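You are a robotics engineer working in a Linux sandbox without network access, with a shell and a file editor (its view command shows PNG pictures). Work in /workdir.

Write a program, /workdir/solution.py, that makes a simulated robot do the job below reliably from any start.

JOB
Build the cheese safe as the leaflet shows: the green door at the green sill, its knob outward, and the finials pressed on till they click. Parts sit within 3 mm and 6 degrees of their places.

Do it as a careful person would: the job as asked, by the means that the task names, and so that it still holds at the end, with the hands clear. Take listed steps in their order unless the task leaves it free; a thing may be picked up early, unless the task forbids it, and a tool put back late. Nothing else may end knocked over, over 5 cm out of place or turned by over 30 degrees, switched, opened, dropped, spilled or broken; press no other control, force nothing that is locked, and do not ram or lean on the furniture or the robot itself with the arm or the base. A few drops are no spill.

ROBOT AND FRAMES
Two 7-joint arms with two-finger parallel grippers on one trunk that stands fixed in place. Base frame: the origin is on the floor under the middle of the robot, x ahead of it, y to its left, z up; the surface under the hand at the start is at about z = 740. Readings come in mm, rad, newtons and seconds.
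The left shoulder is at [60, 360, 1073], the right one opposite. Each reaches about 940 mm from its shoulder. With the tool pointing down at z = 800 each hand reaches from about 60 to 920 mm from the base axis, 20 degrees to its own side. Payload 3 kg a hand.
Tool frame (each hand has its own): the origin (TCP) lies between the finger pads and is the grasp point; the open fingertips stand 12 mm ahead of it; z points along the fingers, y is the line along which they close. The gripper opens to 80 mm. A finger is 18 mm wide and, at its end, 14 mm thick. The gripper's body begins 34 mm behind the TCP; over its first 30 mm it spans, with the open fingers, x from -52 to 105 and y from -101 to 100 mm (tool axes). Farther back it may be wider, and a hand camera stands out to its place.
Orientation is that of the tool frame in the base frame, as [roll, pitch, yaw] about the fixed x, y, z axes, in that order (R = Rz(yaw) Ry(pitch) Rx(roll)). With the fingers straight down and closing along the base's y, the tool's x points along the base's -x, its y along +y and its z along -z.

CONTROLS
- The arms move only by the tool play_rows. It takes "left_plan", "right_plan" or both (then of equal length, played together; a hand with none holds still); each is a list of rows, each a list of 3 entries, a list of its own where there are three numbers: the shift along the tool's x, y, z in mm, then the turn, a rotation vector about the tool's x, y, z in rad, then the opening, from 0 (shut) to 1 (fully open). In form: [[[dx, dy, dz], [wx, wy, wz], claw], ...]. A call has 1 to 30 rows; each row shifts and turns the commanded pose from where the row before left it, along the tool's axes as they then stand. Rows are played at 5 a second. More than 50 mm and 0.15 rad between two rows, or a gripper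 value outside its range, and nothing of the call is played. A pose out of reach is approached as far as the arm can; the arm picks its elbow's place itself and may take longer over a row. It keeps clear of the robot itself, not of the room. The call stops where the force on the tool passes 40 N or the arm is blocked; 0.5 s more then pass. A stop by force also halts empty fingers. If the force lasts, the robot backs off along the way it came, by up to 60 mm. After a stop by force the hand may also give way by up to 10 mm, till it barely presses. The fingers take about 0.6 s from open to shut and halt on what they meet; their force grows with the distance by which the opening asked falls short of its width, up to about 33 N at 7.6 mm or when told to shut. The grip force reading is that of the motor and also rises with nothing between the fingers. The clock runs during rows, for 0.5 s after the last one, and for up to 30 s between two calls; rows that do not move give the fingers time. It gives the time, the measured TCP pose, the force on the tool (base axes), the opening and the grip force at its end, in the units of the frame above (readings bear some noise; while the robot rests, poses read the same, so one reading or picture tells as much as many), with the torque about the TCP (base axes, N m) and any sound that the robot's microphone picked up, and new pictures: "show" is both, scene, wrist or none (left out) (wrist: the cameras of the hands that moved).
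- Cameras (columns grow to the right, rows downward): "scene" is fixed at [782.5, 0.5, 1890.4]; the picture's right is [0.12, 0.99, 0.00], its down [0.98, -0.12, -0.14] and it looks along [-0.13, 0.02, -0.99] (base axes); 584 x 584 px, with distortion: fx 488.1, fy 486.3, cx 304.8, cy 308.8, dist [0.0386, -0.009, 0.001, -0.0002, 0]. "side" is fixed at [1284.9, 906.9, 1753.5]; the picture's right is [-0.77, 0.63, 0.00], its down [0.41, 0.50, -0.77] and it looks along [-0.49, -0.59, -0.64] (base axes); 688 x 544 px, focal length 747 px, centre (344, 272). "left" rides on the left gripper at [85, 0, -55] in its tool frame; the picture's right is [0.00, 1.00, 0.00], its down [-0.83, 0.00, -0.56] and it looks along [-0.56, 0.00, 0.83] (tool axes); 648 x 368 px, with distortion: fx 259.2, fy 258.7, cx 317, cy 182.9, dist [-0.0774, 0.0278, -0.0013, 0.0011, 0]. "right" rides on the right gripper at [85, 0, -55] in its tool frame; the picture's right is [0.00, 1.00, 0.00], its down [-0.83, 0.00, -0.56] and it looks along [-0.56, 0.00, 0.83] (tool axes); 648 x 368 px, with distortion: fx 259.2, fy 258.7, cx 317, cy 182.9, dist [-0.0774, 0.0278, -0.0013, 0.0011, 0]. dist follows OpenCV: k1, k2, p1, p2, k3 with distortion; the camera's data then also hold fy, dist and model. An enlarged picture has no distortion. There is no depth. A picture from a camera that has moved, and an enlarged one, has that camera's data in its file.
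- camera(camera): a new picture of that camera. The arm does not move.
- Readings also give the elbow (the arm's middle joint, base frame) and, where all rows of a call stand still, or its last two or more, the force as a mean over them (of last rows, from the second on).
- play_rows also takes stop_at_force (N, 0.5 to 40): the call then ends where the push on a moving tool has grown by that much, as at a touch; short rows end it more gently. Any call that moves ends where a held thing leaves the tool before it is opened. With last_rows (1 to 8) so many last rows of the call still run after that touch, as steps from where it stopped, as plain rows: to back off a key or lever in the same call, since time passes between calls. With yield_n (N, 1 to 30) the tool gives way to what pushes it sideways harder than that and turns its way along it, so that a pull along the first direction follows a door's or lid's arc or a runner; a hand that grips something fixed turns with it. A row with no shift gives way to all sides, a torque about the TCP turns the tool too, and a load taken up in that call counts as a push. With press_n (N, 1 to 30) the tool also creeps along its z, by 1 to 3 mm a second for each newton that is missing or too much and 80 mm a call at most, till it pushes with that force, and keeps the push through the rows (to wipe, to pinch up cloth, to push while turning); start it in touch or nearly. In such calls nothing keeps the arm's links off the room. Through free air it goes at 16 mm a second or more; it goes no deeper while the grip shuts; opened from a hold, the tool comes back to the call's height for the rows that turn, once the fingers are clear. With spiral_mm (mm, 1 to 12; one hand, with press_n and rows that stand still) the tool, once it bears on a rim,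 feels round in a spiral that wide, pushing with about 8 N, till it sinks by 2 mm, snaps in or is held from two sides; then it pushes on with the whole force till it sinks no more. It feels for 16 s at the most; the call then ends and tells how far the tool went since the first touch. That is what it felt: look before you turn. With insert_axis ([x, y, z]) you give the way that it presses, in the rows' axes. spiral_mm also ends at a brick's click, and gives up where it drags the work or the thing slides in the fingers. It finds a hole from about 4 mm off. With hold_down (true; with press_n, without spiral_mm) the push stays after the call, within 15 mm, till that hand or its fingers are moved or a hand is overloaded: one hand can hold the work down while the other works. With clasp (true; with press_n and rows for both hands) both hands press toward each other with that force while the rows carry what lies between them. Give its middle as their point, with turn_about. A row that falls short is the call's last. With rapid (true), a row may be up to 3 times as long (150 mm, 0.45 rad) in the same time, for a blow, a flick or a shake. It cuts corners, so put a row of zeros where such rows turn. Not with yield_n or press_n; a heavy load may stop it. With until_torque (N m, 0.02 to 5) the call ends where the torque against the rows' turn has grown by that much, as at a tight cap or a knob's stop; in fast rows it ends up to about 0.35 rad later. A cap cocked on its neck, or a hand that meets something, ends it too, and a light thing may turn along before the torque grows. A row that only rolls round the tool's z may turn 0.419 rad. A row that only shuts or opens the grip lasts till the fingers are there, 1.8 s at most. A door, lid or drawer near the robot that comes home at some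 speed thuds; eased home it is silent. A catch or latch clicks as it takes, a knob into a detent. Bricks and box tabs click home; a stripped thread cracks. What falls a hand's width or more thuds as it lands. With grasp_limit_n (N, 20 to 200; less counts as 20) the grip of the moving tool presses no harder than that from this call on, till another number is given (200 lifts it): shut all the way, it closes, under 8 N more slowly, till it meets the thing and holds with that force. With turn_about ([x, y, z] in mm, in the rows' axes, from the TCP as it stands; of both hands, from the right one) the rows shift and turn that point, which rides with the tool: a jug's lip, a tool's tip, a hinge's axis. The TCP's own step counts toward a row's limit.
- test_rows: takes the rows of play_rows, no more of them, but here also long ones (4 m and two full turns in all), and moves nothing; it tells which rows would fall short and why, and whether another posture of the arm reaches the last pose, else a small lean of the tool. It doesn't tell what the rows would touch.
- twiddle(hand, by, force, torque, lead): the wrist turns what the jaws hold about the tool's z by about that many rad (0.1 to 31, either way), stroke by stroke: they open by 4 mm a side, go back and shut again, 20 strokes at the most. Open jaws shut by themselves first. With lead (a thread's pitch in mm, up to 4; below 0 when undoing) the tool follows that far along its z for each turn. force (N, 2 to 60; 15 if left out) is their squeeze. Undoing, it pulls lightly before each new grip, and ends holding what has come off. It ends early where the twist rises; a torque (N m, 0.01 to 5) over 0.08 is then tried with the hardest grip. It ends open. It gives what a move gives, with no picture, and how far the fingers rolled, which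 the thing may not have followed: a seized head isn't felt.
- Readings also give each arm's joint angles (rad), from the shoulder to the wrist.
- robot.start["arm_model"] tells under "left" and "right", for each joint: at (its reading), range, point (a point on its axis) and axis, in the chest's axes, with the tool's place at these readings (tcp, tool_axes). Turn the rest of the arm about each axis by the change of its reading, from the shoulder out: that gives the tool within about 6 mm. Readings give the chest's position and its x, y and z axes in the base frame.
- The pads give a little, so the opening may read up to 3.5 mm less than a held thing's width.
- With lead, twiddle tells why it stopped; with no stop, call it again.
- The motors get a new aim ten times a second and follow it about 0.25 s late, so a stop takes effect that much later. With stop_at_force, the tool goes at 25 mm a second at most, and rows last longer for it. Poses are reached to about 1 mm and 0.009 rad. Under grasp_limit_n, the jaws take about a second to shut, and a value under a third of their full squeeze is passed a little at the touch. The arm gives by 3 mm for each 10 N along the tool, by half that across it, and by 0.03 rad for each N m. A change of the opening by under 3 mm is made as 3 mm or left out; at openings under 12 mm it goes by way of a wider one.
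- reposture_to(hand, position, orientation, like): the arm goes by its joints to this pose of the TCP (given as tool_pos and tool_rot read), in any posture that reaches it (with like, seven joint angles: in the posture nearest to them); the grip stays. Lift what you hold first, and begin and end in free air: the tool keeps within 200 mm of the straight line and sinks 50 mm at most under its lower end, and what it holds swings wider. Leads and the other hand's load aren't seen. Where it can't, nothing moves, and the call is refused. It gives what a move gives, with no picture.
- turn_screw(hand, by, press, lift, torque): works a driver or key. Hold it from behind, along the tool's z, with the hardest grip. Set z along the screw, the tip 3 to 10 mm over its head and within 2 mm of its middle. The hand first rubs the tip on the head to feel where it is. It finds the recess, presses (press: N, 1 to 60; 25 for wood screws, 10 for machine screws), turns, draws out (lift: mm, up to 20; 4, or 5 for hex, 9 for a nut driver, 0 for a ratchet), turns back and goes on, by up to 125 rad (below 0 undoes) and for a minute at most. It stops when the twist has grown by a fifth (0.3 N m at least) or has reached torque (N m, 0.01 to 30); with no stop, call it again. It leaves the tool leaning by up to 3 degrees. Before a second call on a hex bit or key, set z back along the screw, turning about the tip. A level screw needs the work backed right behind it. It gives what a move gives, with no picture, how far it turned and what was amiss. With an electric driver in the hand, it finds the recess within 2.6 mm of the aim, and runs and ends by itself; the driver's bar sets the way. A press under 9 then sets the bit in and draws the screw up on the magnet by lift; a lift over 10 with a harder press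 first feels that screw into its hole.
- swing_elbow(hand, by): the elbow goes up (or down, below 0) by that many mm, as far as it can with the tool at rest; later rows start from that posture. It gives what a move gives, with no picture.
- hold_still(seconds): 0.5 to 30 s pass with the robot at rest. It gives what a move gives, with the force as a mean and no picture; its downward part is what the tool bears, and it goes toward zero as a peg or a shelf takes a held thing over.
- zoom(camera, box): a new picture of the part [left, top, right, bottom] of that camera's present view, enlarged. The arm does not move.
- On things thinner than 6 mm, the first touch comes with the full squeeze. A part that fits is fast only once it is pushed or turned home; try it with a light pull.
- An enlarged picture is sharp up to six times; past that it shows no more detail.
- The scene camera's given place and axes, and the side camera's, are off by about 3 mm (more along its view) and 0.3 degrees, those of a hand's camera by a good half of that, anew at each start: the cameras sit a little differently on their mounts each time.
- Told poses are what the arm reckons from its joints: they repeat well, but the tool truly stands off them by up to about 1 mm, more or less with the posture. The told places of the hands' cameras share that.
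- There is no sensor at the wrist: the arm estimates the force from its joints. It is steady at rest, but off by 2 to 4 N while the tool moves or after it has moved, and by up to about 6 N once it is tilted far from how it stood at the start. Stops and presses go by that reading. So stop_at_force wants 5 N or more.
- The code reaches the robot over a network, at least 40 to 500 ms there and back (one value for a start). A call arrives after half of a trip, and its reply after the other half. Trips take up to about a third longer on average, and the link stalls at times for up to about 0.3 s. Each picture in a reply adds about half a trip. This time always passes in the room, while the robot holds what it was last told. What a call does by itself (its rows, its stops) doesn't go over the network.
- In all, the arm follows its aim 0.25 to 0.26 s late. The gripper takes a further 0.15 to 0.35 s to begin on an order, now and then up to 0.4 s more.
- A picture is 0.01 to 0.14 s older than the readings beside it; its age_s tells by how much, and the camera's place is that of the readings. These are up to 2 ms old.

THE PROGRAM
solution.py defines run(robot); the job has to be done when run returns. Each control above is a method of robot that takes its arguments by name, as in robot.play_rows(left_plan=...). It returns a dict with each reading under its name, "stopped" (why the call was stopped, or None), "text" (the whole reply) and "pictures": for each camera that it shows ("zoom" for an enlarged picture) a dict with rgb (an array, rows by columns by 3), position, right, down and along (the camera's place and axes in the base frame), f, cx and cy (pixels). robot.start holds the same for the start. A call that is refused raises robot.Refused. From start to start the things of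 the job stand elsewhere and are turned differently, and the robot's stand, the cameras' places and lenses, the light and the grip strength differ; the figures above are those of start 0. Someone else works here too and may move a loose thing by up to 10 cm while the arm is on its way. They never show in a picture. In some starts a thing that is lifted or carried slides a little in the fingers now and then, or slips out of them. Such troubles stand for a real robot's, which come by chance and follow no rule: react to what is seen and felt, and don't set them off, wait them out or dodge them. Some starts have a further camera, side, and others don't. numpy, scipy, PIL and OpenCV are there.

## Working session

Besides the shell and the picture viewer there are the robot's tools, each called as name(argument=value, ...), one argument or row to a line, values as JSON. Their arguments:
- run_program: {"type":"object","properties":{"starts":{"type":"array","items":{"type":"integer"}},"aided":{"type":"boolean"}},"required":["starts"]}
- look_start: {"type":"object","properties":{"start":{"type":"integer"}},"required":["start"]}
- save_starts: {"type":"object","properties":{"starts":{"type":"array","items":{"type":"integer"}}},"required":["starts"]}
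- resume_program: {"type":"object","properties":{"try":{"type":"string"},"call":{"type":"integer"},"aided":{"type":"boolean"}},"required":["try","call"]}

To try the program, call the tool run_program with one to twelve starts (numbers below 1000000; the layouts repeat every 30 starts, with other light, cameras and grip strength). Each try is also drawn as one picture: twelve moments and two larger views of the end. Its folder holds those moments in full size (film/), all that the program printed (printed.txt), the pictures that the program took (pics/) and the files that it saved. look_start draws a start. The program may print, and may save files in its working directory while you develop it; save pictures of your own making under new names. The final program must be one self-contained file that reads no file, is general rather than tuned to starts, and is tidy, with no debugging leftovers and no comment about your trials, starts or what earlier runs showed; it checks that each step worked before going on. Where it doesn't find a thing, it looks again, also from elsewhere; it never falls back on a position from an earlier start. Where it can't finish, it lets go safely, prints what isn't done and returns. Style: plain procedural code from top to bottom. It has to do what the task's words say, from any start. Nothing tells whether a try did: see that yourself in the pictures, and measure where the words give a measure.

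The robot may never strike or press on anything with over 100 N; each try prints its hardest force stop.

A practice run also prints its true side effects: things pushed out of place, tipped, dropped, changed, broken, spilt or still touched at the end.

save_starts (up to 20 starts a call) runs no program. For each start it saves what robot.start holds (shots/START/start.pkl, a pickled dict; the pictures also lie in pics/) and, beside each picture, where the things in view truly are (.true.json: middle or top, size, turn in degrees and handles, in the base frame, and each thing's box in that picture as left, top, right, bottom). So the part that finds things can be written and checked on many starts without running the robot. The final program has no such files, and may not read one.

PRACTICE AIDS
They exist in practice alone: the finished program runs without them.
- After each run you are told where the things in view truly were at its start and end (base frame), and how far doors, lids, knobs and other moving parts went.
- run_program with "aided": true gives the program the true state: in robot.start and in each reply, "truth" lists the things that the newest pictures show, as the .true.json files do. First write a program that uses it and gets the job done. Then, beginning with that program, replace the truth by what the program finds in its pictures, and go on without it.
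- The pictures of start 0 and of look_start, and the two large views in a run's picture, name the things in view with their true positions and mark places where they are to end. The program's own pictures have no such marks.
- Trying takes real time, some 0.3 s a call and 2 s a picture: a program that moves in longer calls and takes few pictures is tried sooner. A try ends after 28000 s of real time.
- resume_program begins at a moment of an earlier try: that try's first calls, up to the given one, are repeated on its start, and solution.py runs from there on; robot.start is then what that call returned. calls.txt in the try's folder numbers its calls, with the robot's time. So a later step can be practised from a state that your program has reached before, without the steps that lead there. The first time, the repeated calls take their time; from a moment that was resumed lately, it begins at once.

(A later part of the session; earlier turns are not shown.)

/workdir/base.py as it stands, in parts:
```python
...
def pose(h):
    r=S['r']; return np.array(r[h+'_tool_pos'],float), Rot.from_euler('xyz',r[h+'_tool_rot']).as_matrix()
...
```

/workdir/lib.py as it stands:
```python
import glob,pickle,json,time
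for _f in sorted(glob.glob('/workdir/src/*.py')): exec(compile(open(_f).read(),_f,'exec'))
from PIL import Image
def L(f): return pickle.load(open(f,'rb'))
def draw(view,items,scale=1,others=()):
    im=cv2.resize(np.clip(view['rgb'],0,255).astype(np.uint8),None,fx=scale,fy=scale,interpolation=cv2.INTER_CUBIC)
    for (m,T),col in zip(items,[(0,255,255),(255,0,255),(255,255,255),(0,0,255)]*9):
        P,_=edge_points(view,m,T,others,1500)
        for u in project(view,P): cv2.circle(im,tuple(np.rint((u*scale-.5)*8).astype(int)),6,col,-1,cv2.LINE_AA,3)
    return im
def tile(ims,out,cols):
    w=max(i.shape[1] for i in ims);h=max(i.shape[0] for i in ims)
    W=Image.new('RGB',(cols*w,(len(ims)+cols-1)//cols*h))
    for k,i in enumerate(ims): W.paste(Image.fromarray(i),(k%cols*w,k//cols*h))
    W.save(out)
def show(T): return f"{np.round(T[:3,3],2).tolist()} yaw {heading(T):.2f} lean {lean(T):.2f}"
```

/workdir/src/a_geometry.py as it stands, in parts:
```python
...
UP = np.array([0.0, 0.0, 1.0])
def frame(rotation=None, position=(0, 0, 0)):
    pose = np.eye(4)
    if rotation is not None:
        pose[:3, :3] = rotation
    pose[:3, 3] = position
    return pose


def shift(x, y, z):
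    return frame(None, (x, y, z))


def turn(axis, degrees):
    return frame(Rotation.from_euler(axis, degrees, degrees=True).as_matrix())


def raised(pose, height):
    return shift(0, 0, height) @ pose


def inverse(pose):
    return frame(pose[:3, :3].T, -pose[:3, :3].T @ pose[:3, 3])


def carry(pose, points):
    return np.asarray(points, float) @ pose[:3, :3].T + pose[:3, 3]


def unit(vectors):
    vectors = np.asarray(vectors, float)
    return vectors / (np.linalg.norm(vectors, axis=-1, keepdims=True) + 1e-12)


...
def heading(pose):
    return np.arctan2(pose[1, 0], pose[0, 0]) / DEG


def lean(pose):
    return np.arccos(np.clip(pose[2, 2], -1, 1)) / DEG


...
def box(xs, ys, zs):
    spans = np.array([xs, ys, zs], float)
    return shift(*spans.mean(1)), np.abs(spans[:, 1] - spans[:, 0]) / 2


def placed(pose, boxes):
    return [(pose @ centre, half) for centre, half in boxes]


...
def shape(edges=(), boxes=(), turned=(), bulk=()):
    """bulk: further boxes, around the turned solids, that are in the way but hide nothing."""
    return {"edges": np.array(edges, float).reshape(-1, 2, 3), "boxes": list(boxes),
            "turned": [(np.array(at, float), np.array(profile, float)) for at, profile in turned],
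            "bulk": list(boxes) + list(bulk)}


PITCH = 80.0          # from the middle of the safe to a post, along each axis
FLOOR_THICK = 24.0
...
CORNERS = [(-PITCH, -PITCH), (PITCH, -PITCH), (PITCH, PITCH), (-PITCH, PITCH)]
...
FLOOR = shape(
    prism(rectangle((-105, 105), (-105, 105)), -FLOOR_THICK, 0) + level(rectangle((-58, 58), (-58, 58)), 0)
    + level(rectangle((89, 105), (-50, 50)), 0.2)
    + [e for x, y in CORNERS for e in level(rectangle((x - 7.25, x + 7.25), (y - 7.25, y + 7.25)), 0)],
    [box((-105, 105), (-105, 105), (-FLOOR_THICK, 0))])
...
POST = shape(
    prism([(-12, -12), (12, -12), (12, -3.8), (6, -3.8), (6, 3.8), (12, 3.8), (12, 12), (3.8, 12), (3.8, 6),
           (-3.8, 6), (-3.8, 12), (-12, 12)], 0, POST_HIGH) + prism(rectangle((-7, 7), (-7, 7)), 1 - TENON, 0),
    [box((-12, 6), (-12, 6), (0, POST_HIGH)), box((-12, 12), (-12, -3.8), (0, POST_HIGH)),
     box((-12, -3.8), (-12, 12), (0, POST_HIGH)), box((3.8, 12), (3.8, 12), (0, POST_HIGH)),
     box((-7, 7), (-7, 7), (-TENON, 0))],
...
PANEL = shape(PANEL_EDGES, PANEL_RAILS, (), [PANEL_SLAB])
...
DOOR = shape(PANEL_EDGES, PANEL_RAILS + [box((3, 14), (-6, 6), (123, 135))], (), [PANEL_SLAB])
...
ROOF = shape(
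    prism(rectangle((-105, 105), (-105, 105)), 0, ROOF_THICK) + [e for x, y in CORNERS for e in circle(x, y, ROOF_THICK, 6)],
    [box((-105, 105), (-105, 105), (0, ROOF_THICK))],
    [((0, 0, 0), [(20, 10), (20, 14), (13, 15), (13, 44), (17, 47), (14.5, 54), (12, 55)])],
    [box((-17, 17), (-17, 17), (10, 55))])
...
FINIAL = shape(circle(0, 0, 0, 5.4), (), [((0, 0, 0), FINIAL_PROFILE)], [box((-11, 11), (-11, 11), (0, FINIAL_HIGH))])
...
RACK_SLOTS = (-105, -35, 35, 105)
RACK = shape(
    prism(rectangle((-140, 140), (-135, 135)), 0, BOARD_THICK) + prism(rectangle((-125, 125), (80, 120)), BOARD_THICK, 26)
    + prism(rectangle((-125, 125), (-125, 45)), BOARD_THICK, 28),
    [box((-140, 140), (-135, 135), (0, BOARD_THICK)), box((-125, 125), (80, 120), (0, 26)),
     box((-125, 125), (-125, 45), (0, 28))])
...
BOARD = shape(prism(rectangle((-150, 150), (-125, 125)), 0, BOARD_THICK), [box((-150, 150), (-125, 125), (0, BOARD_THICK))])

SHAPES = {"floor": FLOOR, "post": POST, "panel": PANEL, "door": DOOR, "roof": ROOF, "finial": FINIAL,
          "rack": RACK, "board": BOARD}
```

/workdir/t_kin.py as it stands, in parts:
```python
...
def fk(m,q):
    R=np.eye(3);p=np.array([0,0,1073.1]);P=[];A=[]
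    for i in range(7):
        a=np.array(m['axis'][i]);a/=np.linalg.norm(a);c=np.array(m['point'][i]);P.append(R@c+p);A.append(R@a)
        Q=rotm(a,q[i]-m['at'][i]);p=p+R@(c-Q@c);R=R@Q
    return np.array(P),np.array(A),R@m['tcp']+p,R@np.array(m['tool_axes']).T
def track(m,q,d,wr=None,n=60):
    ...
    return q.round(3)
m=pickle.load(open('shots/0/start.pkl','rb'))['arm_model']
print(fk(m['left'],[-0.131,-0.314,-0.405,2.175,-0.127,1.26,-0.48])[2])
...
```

```bash
cd /workdir && python - <<'EOF'
import re
p='src/a_geometry.py'; s=open(p).read()
s=s.replace('''def inverse(pose):
    return frame(pose[:3, :3].T, -pose[:3, :3].T @ pose[:3, 3])
''','''def inverse(pose):
    return np.linalg.inv(pose)
''')
s=s.replace('''PITCH = 80.0 ''','''def combined(parts):
    """One shape made of several (shape, pose); turned solids must stand upright in it."""
    return {"edges": np.concatenate([carry(pose, model["edges"]) for model, pose in parts]),
            "boxes": [b for model, pose in parts for b in placed(pose, model["boxes"])],
            "turned": [(carry(pose, at), profile) for model, pose in parts for at, profile in model["turned"]],
            "bulk": [b for model, pose in parts for b in placed(pose, model["bulk"])]}


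def corners_of(boxes):
    signs = np.array([(x, y, z) for x in (-1, 1) for y in (-1, 1) for z in (-1, 1)])
    return np.concatenate([carry(pose, signs * half) for pose, half in boxes])


TABLE = 740.0
PITCH = 80.0 ''')
s=s.replace('''SHAPES = {"floor": FLOOR, "post": POST, "panel": PANEL, "door": DOOR, "roof": ROOF, "finial": FINIAL,
          "rack": RACK, "board": BOARD}''','''# Leaflet: origin on the table under its middle, x toward its printed side; it leans back in four steps.
LEAFLET = shape((), (), (), [box((-110, 110 - 40 * k), (-225, 225), (0, 70 * (k + 1))) for k in range(4)])

SHAPES = {"floor": FLOOR, "post": POST, "panel": PANEL, "door": DOOR, "roof": ROOF, "finial": FINIAL,
          "rack": RACK, "board": BOARD, "leaflet": LEAFLET}

# The hand, in the tool's frame.
OPEN = 80.0
FINGER_EDGES = np.array([
    [(8.6, 9.35, 9.8), (8.6, 9.35, -4.6)], [(9.0, 14.2, 8.3), (8.8, 14.3, -4.6)], [(8.5, 9.0, 10.35), (8.5, 2.0, 10.35)],
    [(8.8, 14.3, -5.2), (8.8, 9.6, -5.2)], [(8.3, 8.0, -5.35), (-7.7, 8.0, -5.35)], [(-8.1, 7.6, -5.35), (-8.1, 1.0, -5.35)]])
PALM = [box((-20, 20), (-102, 102), (-60, -34)), box((-28, 28), (-104, 104), (-110, -60)),
        box((-53, -28), (-19, 19), (-84, -42)), (shift(93, 0, -64) @ turn("y", -34), np.array([14.0, 15.0, 16.0])),
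        box((28, 90), (-15, 15), (-100, -66)), box((-70, 70), (-70, 70), (-160, -108))]


def fingers(width):
    sides = [np.array([1, side, 1]) for side in (-1, 1)]
    return shape([(e + [0, width / 2, 0]) * side for e in FINGER_EDGES for side in sides],
                 [box((-x, x), side[1] * (width / 2 + np.array(ys)), zs) for side in sides
                  for x, ys, zs in ((9, (0, 14), (-6, 12)), (11, (8, 27), (-34, -5)))])''')
open(p,'w').write(s)
EOF
cat > src/d_arm.py <<'EOF'


# ---------------------------------------------------------------- the arms' reach and room

HANDS = ("left", "right")
STATE = {}            # the robot, its last reading, and what is kept for each hand
THINGS = {}           # name -> kind, pose, and the thing or hand that bears it
REST_POSTURE = np.array([0.0, 0.0, 0.0, 1.9, 0.0, 1.2, -0.8])
NEAR = 30.0           # gaps wider than this are not worked out


def arm_model(start, hand):
    model, chest = start["arm_model"][hand], frame(np.array(start["chest axes"]).T, start["chest position"])
    return {"at": np.array(model["at"]), "range": np.array(model["range"]), "points": carry(chest, model["point"]),
            "axes": unit(model["axis"]) @ chest[:3, :3].T, "tool": chest @ frame(np.array(model["tool_axes"]).T, model["tcp"])}


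def arm_at(arm, postures):
    """For n postures: a point on each joint's axis, the axes, and the tool's pose."""
    angles = (postures - arm["at"])[..., None, None]
    cross = np.cross(np.eye(3), arm["axes"][:, None])
    joints = np.tile(np.eye(4), (len(postures), 7, 1, 1))
    joints[..., :3, :3] += np.sin(angles) * cross + (1 - np.cos(angles)) * (cross @ cross)
    joints[..., :3, 3] = arm["points"] - (joints[..., :3, :3] @ arm["points"][..., None])[..., 0]
    for k in range(1, 7):
        joints[:, k] = joints[:, k - 1] @ joints[:, k]
    points = (joints[..., :3, :3] @ arm["points"][..., None])[..., 0] + joints[..., :3, 3]
    return points, (joints[..., :3, :3] @ arm["axes"][..., None])[..., 0], joints[:, 6] @ arm["tool"]


def follow(arm, postures, poses, rounds, toward=None):
    """The postures that reach the poses with the least joint motion (or nearest to toward), and by how many mm they miss."""
    for k in range(rounds + 1):
        points, axes, tools = arm_at(arm, postures)
        spin = Rotation.from_matrix(poses[:, :3, :3] @ tools[:, :3, :3].transpose(0, 2, 1)).as_rotvec()
        error = np.hstack([(poses[:, :3, 3] - tools[:, :3, 3]) / 1000, spin])
        if k == rounds:
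            return postures, np.linalg.norm(error * [1000, 1000, 1000, 200, 200, 200], axis=1)
        columns = np.concatenate([np.cross(axes, tools[:, None, :3, 3] - points) / 1000, axes], 2)
        drift = 0.3 * (toward - postures) * [1, 1, 1, 0, 1, 0, 0] if toward is not None and k < rounds - 3 else 0 * postures
        wanted = error[..., None] - columns.transpose(0, 2, 1) @ drift[..., None]
        step = drift + (columns @ np.linalg.solve(columns.transpose(0, 2, 1) @ columns + 1e-4 * np.eye(6), wanted))[..., 0]
        step /= np.maximum(np.abs(step).max(1, keepdims=True) / 0.6, 1)
        postures = np.clip(postures + step, *arm["range"].T)


def strain(arm, postures, miss):
    """A cost for postures near a joint's end or full stretch; infinite where they will not do."""
    room = np.minimum(postures - arm["range"][:, 0], arm["range"][:, 1] - postures)
    room[:, 3] = np.minimum(room[:, 3], postures[:, 3] - 0.6)
    cost = (np.maximum(0.6 - room, 0) ** 2).sum(1) * 8
    return np.where((miss < 2) & (room.min(1) > 0.13), cost, np.inf)


def postures_for(arm, poses):
    """For each pose a few postures, the elbow further in or out and the wrist either way round, and their strain."""
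    seeds = np.array([REST_POSTURE + [-0.6 * swing, 0.3, swing, -0.2, 0, 0, roll] for swing in (0, -0.8, 0.8) for roll in (-1.5, 1.5)])
    seeds = np.tile(seeds, (len(poses), 1))
    postures, miss = follow(arm, seeds, np.repeat(poses, 6, 0), 16, seeds)
    cost = strain(arm, postures, miss) + 0.3 * postures[:, 2] ** 2 + 0.1 * postures[:, 4] ** 2
    return postures.reshape(-1, 6, 7), cost.reshape(-1, 6)


def gaps(poses, boxes, obstacles):
    """For each pose, the least gap between the boxes that ride on it and the obstacles (below 0: they overlap)."""
    least = np.full(len(poses), NEAR)
    a, half_a = poses[:, None] @ np.array([b[0] for b in boxes]), np.array([b[1] for b in boxes])
    b, half_b = np.array([b[0] for b in obstacles]), np.array([b[1] for b in obstacles])
    span_a, span_b = (np.abs(a[..., :3, :3]) @ half_a[..., None])[..., 0], (np.abs(b[:, :3, :3]) @ half_b[..., None])[..., 0]
    n, i, j = np.nonzero((np.abs(a[:, :, None, :3, 3] - b[:, :3, 3]) < span_a[:, :, None] + span_b + NEAR).all(-1))
    own, other = a[n, i, :3, :3], b[j, :3, :3]
    own_axes, other_axes = own.transpose(0, 2, 1), other.transpose(0, 2, 1)
    axes = unit(np.concatenate([own_axes, other_axes, np.cross(own_axes[:, :, None], other_axes[:, None]).reshape(-1, 9, 3)], 1))
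    gap = (np.abs(axes @ (a[n, i, :3, 3] - b[j, :3, 3])[..., None]) - np.abs(axes @ own) @ half_a[i, :, None]
           - np.abs(axes @ other) @ half_b[j, :, None])[..., 0]
    np.minimum.at(least, n, np.where(np.abs(axes).sum(-1) > 0.5, gap, -np.inf).max(1))
    return least


def link_gaps(arm, postures, obstacles):
    """The least gap between the obstacles and the wrist and forearm."""
    points, axes, tools = arm_at(arm, postures)
    least = np.full(len(postures), NEAR)
    for z, link in ((tools[:, :3, 2], box((-135, 135), (-55, 55), (-55, 55))),
                    (unit(points[:, 4] - points[:, 3]), box((-60, 60), (-125, 125), (-420, 55)))):
        y = unit(axes[:, 5] - z * (axes[:, 5] * z).sum(1, keepdims=True))
        poses = np.tile(np.eye(4), (len(postures), 1, 1))
        poses[:, :3] = np.stack([np.cross(y, z), y, z, points[:, 5]], -1)
        least = np.minimum(least, gaps(poses, [link], obstacles))
    return least


def obstacles_but(*names):
    things = [t for name, t in THINGS.items() if name not in names and t["on"] not in HANDS]
    return [box((200, 1400), (-900, 900), (TABLE - 100, TABLE))] + [b for t in things for b in placed(t["pose"], SHAPES[t["kind"]]["bulk"])]


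def sweep(a, b, long_way, count):
    """count poses on the way from a to b, which turns about the upright the short or the long way round."""
    spin = Rotation.from_matrix(b[:3, :3] @ a[:3, :3].T)
    z, w = spin.as_quat()[2:]
    yaw = (2 * np.arctan2(z, w) + np.pi) % (2 * np.pi) - np.pi
    tip = (Rotation.from_rotvec(-yaw * UP) * spin).as_rotvec()
    yaw -= 2 * np.pi * np.copysign(long_way, yaw)
    parts = np.arange(1, count + 1)[:, None] / count
    poses = np.tile(np.eye(4), (count, 1, 1))
    poses[:, :3, :3] = (Rotation.from_rotvec(parts * yaw * UP) * Rotation.from_rotvec(parts * tip)).as_matrix() @ a[:3, :3]
    poses[:, :3, 3] = a[:3, 3] + parts * (b[:3, 3] - a[:3, 3])
    return poses


def at_height(pose, z):
    return raised(pose, z - pose[2, 3])


def hand_gaps(poses, opening, obstacles):
    """The least gap round the hand as it comes down on each pose; the fingers may come closer than its body."""
    way = np.concatenate([shift(0, 0, height) @ poses for height in (0, 15, 35, 60, 90)])
    least = np.minimum(gaps(way, PALM, obstacles), gaps(way, fingers(opening)["boxes"], obstacles) + 3)
    return least.reshape(5, -1).min(0)


def pose_costs(hand, poses, opening, obstacles):
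    """What it costs this hand to stand at each pose."""
    gap = hand_gaps(poses, opening, obstacles)
    free = np.flatnonzero(gap > 4)
    cost = np.full(len(poses), np.inf)
    if len(free):
        cost[free] = postures_for(STATE["arm"][hand], poses[free])[1].min(1) + 4 / gap[free]
    return cost


def path_costs(hand, postures, paths, obstacles):
    """What it costs to follow each path of poses from its posture, as the arm would."""
    arm, cost = STATE["arm"][hand], np.zeros(len(paths))
    for k in range(paths.shape[1]):
        live = np.flatnonzero(np.isfinite(cost))
        if len(live):
            postures[live], miss = follow(arm, postures[live], paths[live, k], 3)
            gap = link_gaps(arm, postures[live], obstacles)
            cost[live] = np.where(gap > 10, np.maximum(cost[live], strain(arm, postures[live], miss)), np.inf)
    return cost


def carrying_height(name, grip):
    """The tool's height at which the gripped thing passes over all others but the leaflet."""
    top = corners_of(obstacles_but(name, "leaflet"))[:, 2].max()
    corners = carry(inverse(grip), corners_of(SHAPES[THINGS[name]["kind"]]["bulk"]))
    return max(top + 14 + np.linalg.norm(corners, axis=1).max() * (0.45 if name == "roof" else 0.9 if "panel" in name or name == "door" else 1), 1040.0)


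def plan_carry(name, grips, goals, opening, hands=HANDS):
    """The easiest way to take a thing to one of the goals, or None.
    grips: (cost, the tool's pose on the thing, the thing's turns that leave it looking the same); goals: (cost, pose, label)."""
    obstacles, thing, options = obstacles_but(name), THINGS[name], []
    for hand in hands:
        for grip_cost, grip, turns in grips:
            picks = thing["pose"] @ turns @ grip
            places = np.concatenate([goal @ turns @ grip for _, goal, _ in goals])
            pick_costs = pose_costs(hand, picks, opening, obstacles)
            if not np.isfinite(pick_costs).any():
                continue
            costs = grip_cost + pick_costs[:, None] + pose_costs(hand, places, opening, obstacles)
            costs += np.repeat([cost for cost, _, _ in goals], len(turns))
            costs += 0.1 * (3 - np.einsum("aij,bij->ab", picks[:, :3, :3], places[:, :3, :3]))
            for a, b in zip(*np.nonzero(np.isfinite(costs))):
                options.append({"cost": costs[a, b], "hand": hand, "grip": grip, "pick": picks[a], "place": places[b],
                                "label": goals[b // len(turns)][2], "opening": opening})
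    options.sort(key=lambda option: option["cost"])
    for first in range(0, min(len(options), 400), 40):
        plans = [plan for hand in hands for plan in with_paths(name, [o for o in options[first:first + 40] if o["hand"] == hand])]
        if plans:
            return min(plans, key=lambda plan: plan["cost"])
    return None


def with_paths(name, options):
    """Those options (of one hand) that can be carried through, each with its first posture and its way round."""
    if not options:
        return []
    hand, obstacles, plans, paths = options[0]["hand"], obstacles_but(name), [], []
    for option in options:
        option["high"] = carrying_height(name, option["grip"])
        option["above"] = at_height(option["pick"], HIGH)
    postures, costs = postures_for(STATE["arm"][hand], np.array([option["above"] for option in options]))
    for option, own_postures, own_costs in zip(options, postures, costs):
        lifted, over = at_height(option["pick"], option["high"]), at_height(option["place"], option["high"])
        for long_way in (0, 1):
            across = sweep(lifted, over, long_way, 14)
            if gaps(across, PALM, obstacles).min() > 10:
                stops = [option["above"], option["pick"], lifted, over, option["place"], at_height(over, HIGH)]
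                path = np.concatenate([across if a is lifted else sweep(a, b, 0, 3) for a, b in zip(stops, stops[1:])])
                for posture, cost in zip(own_postures[np.isfinite(own_costs)], own_costs[np.isfinite(own_costs)]):
                    plans.append(dict(option, posture=posture, long_way=long_way, cost=option["cost"] + 0.3 * cost + long_way))
                    paths.append(path)
    if not plans:
        return []
    costs = path_costs(hand, np.array([plan["posture"] for plan in plans]), np.array(paths), obstacles)
    return [dict(plan, cost=plan["cost"] + cost) for plan, cost in zip(plans, costs) if np.isfinite(cost)]
EOF
cat > t4.py <<'EOF'
from lib import *
import sys
HIGH=1070.
def truth(i):
    th={}
    for f in glob.glob(f'shots/{i}/pics/*.true.json'):
        for x in json.load(open(f))['things']: th[(x['name'],str(x.get('centre')))]=x
    return list(th.values())
def P(x,z,dyaw=0): return shift(x['centre'][0],x['centre'][1],z)@turn('z',x['yaw']+dyaw)
def load(i):
    s=L(f'shots/{i}/start.pkl'); STATE['arm']={h:arm_model(s,h) for h in HANDS}; THINGS.clear(); t=truth(i)
    g=lambda n:[x for x in t if n in x['name']]
    door=g('door')[0]; rack=P(door,740,-90)@shift(-111,40,0)
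    THINGS['rack']=dict(kind='rack',pose=rack,on=None)
    THINGS['floor']=dict(kind='floor',pose=P(g('floor')[0],764,-90),on=None)
    roof=P(g('roof')[0],762,-90); THINGS['roof']=dict(kind='roof',pose=roof,on=None)
    THINGS['board']=dict(kind='board',pose=roof@shift(30,0,-22),on=None)
    THINGS['leaflet']=dict(kind='leaflet',pose=roof@shift(-243,50,-22),on=None)
    for k,(x,y) in enumerate(zip(RACK_SLOTS,(0,90,180,90))):
        THINGS[f'post{k}']=dict(kind='post',pose=rack@shift(x,100,26)@turn('z',y),on='rack')
        THINGS[f'panel{k}' if k<3 else 'door']=dict(kind='panel' if k<3 else 'door',pose=rack@shift(x,-40,12),on='rack')
    for k,x in enumerate(g('finial')):
        THINGS[f'finial{k}']=dict(kind='finial',pose=P(x,752) if x['tilt']<20 else P(x,764,90)@turn('y',90)@shift(0,0,-16.5),on=None)
DOWN=turn('y',180)
def spins(step): return np.array([turn('z',a) for a in range(0,360,step)])
def desc(p):
    if p is None: return 'NONE'
    return f"{p['hand'][0]} c{p['cost']:.1f} t{lean(p['pick']@DOWN):.0f}/{lean(p['place']@DOWN):.0f}"
if __name__=='__main__':
  for i in map(int,sys.argv[2:]):
    load(i); t0=time.time(); out=[]
    if sys.argv[1]=='home':
        F=THINGS['floor']['pose']; r=THINGS['rack']['pose']; mid=(r[:3,3]+THINGS['board']['pose'][:3,3])/2
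        THINGS['floor']['pose']=shift(min(F[0,3],r[0,3]-35),mid[1],764)@turn('z',np.round(heading(F)/90)*90)
    F=THINGS['floor']['pose']
    goals=[(0,F@shift(x,y,0)@turn('z',90*k),k) for k,(x,y) in enumerate(CORNERS)]
    def do(n,grips,goals,op):
        p=plan_carry(n,grips,goals,op); out.append(n[:2]+':'+desc(p))
        if p: THINGS[n]['pose']=p['place']@inverse(p['grip']); return [g for g in goals if g[2]!=p['label']]
        THINGS[n]['pose']=goals[0][1]; return goals[1:]
    for k in range(4):
        goals=do(f'post{k}',[((t/25)**2,shift(0,0,135.5)@turn('z',a)@DOWN@turn('y',t),spins(360)) for a in (0,90,180,270) for t in (0,15,30,-15,-30)],goals,50)
    goals=[(0,F@turn('z',a)@shift(80,0,0),a) for a in (90,180,270)]
    pg=lambda s,sym:[((t/25)**2,shift(0,0,129)@turn('z',a)@DOWN@shift(22,0,0)@turn('y',t),sym) for a in s for t in (0,10,20,-15,-30)]
    for k in range(3): goals=do(f'panel{k}',pg((90,),spins(180)),goals,30)
    do('door',pg((90,270),spins(360)),[(0,F@shift(80,0,0),0)],30)
    do('roof',[((t/25)**2,shift(0,0,31)@DOWN@turn('y',t),spins(90)) for t in (0,15,-15,-30)],[(0,F@shift(0,0,140),0)],60)
    goals=[(0,F@shift(x,y,150),k) for k,(x,y) in enumerate(CORNERS)]
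    for k in range(4):
        n=f'finial{k}'
        if n not in THINGS: continue
        if lean(THINGS[n]['pose'])<20: goals=do(n,[((t/25)**2,shift(0,0,18)@DOWN@turn('y',t),spins(30)) for t in (0,20,-20,-40)],goals,44)
    print(i,np.round(F[:2,3]),' '.join(out),round(time.time()-t0,1))
EOF
python t4.py home 0 1 2 13 23 29; python t4.py stay 0 1 2 13 23
```

```text
Traceback (most recent call last):
  File "/workdir/t4.py", line 42, in <module>
    goals=do(f'post{k}',[((t/25)**2,shift(0,0,135.5)@turn('z',a)@DOWN@turn('y',t),spins(360)) for a in (0,90,180,270) for t in (0,15,30,-15,-30)],goals,50)
  File "/workdir/t4.py", line 38, in do
    p=plan_carry(n,grips,goals,op); out.append(n[:2]+':'+desc(p))
  File "/workdir/src/d_arm.py", line 171, in plan_carry
    plans = [plan for hand in hands for plan in with_paths(name, [o for o in options[first:first + 40] if o["hand"] == hand])]
                                                ~~~~~~~~~~^^^^^^^^^^^^^^^^^^^^^^^^^^^^^^^^^^^^^^^^^^^^^^^^^^^^^^^^^^^^^^^^^^^
  File "/workdir/src/d_arm.py", line 184, in with_paths
    option["above"] = at_height(option["pick"], HIGH)
                                                ^^^^
NameError: name 'HIGH' is not defined
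Traceback (most recent call last):
  File "/workdir/t4.py", line 42, in <module>
    goals=do(f'post{k}',[((t/25)**2,shift(0,0,135.5)@turn('z',a)@DOWN@turn('y',t),spins(360)) for a in (0,90,180,270) for t in (0,15,30,-15,-30)],goals,50)
  File "/workdir/t4.py", line 38, in do
    p=plan_carry(n,grips,goals,op); out.append(n[:2]+':'+desc(p))
  File "/workdir/src/d_arm.py", line 171, in plan_carry
    plans = [plan for hand in hands for plan in with_paths(name, [o for o in options[first:first + 40] if o["hand"] == hand])]
                                                ~~~~~~~~~~^^^^^^^^^^^^^^^^^^^^^^^^^^^^^^^^^^^^^^^^^^^^^^^^^^^^^^^^^^^^^^^^^^^
  File "/workdir/src/d_arm.py", line 184, in with_paths
    option["above"] = at_height(option["pick"], HIGH)
                                                ^^^^
NameError: name 'HIGH' is not defined
```

```bash
cd /workdir && python - <<'EOF'
p='src/d_arm.py'; s=open(p).read()
a=s.index('def carrying_height'); b=s.index('def plan_carry')
s=s[:a]+'''def carrying_height(name, option):
    """The tool's height at which the gripped thing passes over all others but the leaflet."""
    corners = carry(inverse(option["grip"]), corners_of(SHAPES[THINGS[name]["kind"]]["bulk"]))
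    hangs = -min((corners @ option[end][2, :3]).min() for end in ("pick", "place"))
    return max(corners_of(obstacles_but(name, "leaflet"))[:, 2].max() + 15 + hangs, HIGH - 30)


'''+s[b:]
s=s.replace('carrying_height(name, option["grip"])','carrying_height(name, option)')
s=s.replace('''NEAR = 30.0 ''','''HIGH = TABLE + 330    # where an empty hand travels
NEAR = 30.0 ''')
open(p,'w').write(s)
EOF
sed -i '/^HIGH=/d' t4.py; python t4.py home 0 1 2 13 23 29; python t4.py stay 0 1 2 13 23
```

```text
0 [585.  34.] po:l c0.4 t0/0 po:l c0.6 t0/0 po:r c0.6 t0/0 po:r c0.8 t0/0 pa:r c0.5 t0/0 pa:r c0.6 t0/0 pa:r c0.6 t0/0 do:r c0.3 t0/0 ro:l c0.6 t15/15 fi:l c1.9 t20/20 fi:l c0.9 t0/0 fi:l c0.9 t0/0 fi:l c0.9 t0/0 6.6
1 [ 635. -126.] po:r c0.3 t0/0 po:r c0.7 t0/0 po:r c0.5 t0/0 po:r c0.9 t0/0 pa:r c0.4 t0/0 pa:r c0.6 t0/0 pa:r c0.6 t0/0 do:r c0.3 t0/0 ro:l c0.9 t15/15 fi:l c1.9 t20/20 fi:l c2.5 t0/0 fi:l c1.1 t0/0 fi:NONE 4.3
2 [635.  30.] po:r c0.4 t0/0 po:r c0.8 t0/0 po:r c0.6 t0/0 po:r c2.7 t30/30 pa:r c0.6 t0/0 pa:r c0.6 t0/0 pa:r c0.7 t0/0 do:r c1.9 t0/0 ro:l c0.6 t15/15 fi:l c0.9 t0/0 fi:l c0.9 t0/0 fi:l c0.9 t0/0 4.6
13 [ 535. -120.] po:l c1.0 t15/15 po:r c0.7 t0/0 po:r c0.5 t0/0 po:r c0.8 t0/0 pa:r c1.4 t0/0 pa:r c0.6 t0/0 pa:r c0.6 t0/0 do:r c0.3 t0/0 ro:r c0.3 t0/0 fi:l c1.0 t0/0 fi:l c0.9 t0/0 4.2
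23 [635.  80.] po:r c0.4 t0/0 po:l c0.7 t0/0 po:r c0.7 t0/0 po:r c0.7 t15/15 pa:r c0.6 t0/0 pa:r c1.1 t15/15 pa:r c1.1 t15/15 do:r c2.0 t10/10 ro:l c0.6 t15/15 fi:l c1.9 t20/20 fi:l c0.9 t0/0 4.7
29 [645.  19.] po:l c1.1 t0/0 po:l c0.5 t0/0 po:l c0.9 t0/0 po:l c1.8 t15/15 pa:l c0.4 t0/0 pa:l c0.6 t0/0 pa:l c0.6 t0/0 do:l c0.3 t0/0 ro:r c0.3 t0/0 fi:r c0.9 t0/0 3.2
0 [612.  49.] po:r c0.6 t0/0 po:r c0.5 t0/0 po:r c0.8 t0/0 po:r c1.3 t15/15 pa:r c0.5 t0/0 pa:r c0.5 t0/0 pa:r c0.5 t0/0 do:r c0.6 t0/0 ro:l c0.6 t15/15 fi:l c1.9 t20/20 fi:l c0.9 t0/0 fi:l c0.9 t0/0 fi:l c1.1 t0/0 4.9
1 [ 650. -121.] po:r c0.4 t0/0 po:r c0.8 t0/0 po:r c0.5 t0/0 po:r c0.3 t0/0 pa:r c0.4 t0/0 pa:r c0.5 t0/0 pa:r c0.5 t0/0 do:r c0.3 t0/0 ro:l c0.9 t15/15 fi:l c2.2 t20/20 fi:l c2.5 t0/0 fi:l c2.7 t0/0 fi:NONE 4.2
2 [754.  20.] po:l c0.7 t0/0 po:r c0.8 t0/0 po:NONE po:r c1.8 t30/30 pa:r c0.6 t0/0 pa:r c2.5 t15/15 pa:NONE do:r c1.9 t0/0 ro:l c1.0 t15/15 fi:l c0.9 t0/0 fi:l c1.0 t0/0 fi:l c2.0 t20/20 3.5
13 [ 675. -110.] po:l c1.1 t15/15 po:r c0.5 t0/0 po:r c0.7 t15/15 po:r c0.4 t0/0 pa:r c1.3 t0/0 pa:r c0.5 t0/0 pa:r c0.5 t0/0 do:r c0.4 t0/0 ro:r c0.3 t0/0 fi:l c1.9 t20/20 fi:l c0.9 t0/0 4.2
23 [730.  93.] po:l c0.7 t0/0 po:l c0.8 t0/0 po:l c1.3 t15/15 po:r c2.3 t30/30 pa:r c1.1 t15/15 pa:l c3.3 t15/15 pa:NONE do:r c2.2 t0/0 ro:l c1.0 t15/15 fi:NONE fi:l c0.9 t0/0 3.1
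```

```bash
cd /workdir && ls runs/008_start6/pics | head -20; cat runs/008_start6/pics/$(ls runs/008_start6/pics | grep json | sed -n 6p) | head -c 600; echo; head -c 1500 runs/007_start0/calls.txt; df -h . | tail -1; cat runs/007_start0/solution.py | tail -32
```

```text
000_left.json
000_left.png
000_right.json
000_right.png
000_scene.json
000_scene.png
000_side.json
000_side.png
003_zoom.json
003_zoom.png
004_zoom.json
004_zoom.png
006_zoom.json
006_zoom.png
008_zoom.json
008_zoom.png
009_zoom.json
009_zoom.png
012_zoom.json
012_zoom.png
{"position": [1177.4, -783.4, 1769.6], "right": [0.8354, 0.5496, 0.0], "down": [0.3567, -0.5422, -0.7607], "along": [-0.4181, 0.6355, -0.6491], "f": 4418.9, "cx": -10.8, "cy": 490.8, "age_s": 0.049}
1 1.1 s play_rows
2 2.2 s play_rows
3 3.4 s play_rows
4 4.5 s play_rows
5 5.6 s play_rows
6 6.7 s play_rows
7 7.9 s play_rows
8 9.0 s play_rows
9 10.1 s play_rows
10 11.2 s play_rows
11 12.3 s play_rows
12 13.4 s play_rows
13 14.6 s play_rows
14 15.7 s play_rows
15 16.9 s play_rows
16 18.0 s play_rows
17 19.1 s play_rows
18 20.2 s play_rows
19 21.3 s play_rows
20 22.4 s play_rows
21 23.5 s play_rows
22 24.7 s play_rows
23 25.8 s play_rows
24 26.9 s play_rows
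25 28.0 s play_rows
26 29.1 s play_rows
27 30.3 s play_rows
28 31.4 s play_rows
29 32.9 s play_rows
30 34.0 s play_rows
31 35.1 s play_rows
32 36.2 s play_rows
33 37.4 s play_rows
34 38.5 s play_rows
35 39.6 s play_rows
36 40.7 s play_rows
37 41.8 s play_rows
38 43.0 s play_rows
39 44.9 s play_rows
40 46.8 s play_rows
41 48.7 s play_rows
42 52.2 s play_rows
43 54.3 s play_rows
44 56.0 s play_rows
45 59.0 s play_rows
46 60.7 s play_rows
47 64.4 s play_rows
48 66.7 s play_rows
49 66.9 s camera
/dev/vda        252G  1.7G   80G   3% /
    print('   |',' / '.join(l for l in r['text'].split('\n') if not l.startswith(('left_','right_','chest','time','left joints','right joints'))), '| stopped',r['stopped'])
def tru(robot,*names):
    r=robot.camera(camera='side')
    for t in r['truth']:
        if any(n in t['name'] for n in names): print('   T',t['name'],t['centre'],t['yaw'],t['tilt'])
def run(robot):
    note(robot.start)
    p0,R0=pose('right'); c=[np.zeros(3),np.eye(3)]
    def step(d,w,n=1):
        note(robot.play_rows(right_plan=[[list(d),list(w),1]]*n+[[[0,0,0],[0,0,0],1]]))
        for i in range(n):
            c[0]=c[0]+c[1]@np.array(d); c[1]=c[1]@Rot.from_rotvec(w).as_matrix()
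        p,R=pose('right')
        print(d,w,n,'meas',np.round(R0.T@(p-p0),1),np.round(Rot.from_matrix(R0.T@R).as_rotvec()*1000,1),'err',np.round(R0.T@(p-p0)-c[0],1),np.round(Rot.from_matrix(c[1].T@R0.T@R).as_rotvec()*1000,1))
    Z=[0,0,0]
    step(Z,Z)
    for i in range(6): step([0.3,0,0],Z)
    for s in (2.3,-2.6,4.4,-5.5,10.3,-20.6,30.5): step([s,0,0],Z)
    for i in range(6): step(Z,[0.002,0,0])
    for s in (0.012,-0.014,0.022,-0.031,0.04,-0.057,0.1,-0.084): step(Z,[s,0,0])
    step(Z,[0,0,0.1],3)
    for i in range(5): step([0,0.3,0],Z)
    for i in range(4): step([0,0,10],Z)
    for i in range(3): step([0,0,-2],Z,5)
    go(robot,'left',[450,620,1150])
    go(robot,'right',[612,49,1000],down(6),1)
    go(robot,'right',[612,49,790],down(6),1)
    r=go(robot,'right',[612,49,770],down(6),1,step=2,stop_at_force=6); extra(r)
    r=still(robot,'right',5,1,press_n=15); extra(r)
    r=note(robot.play_rows(right_plan=[[[-4,0,0],[0,0,0],1]]*15,press_n=15)); extra(r); print(r['right_tool_pos'],r['right_force'])
    go(robot,'right',[612,49,1000],down(6),1)
    tru(robot,'floor')
```

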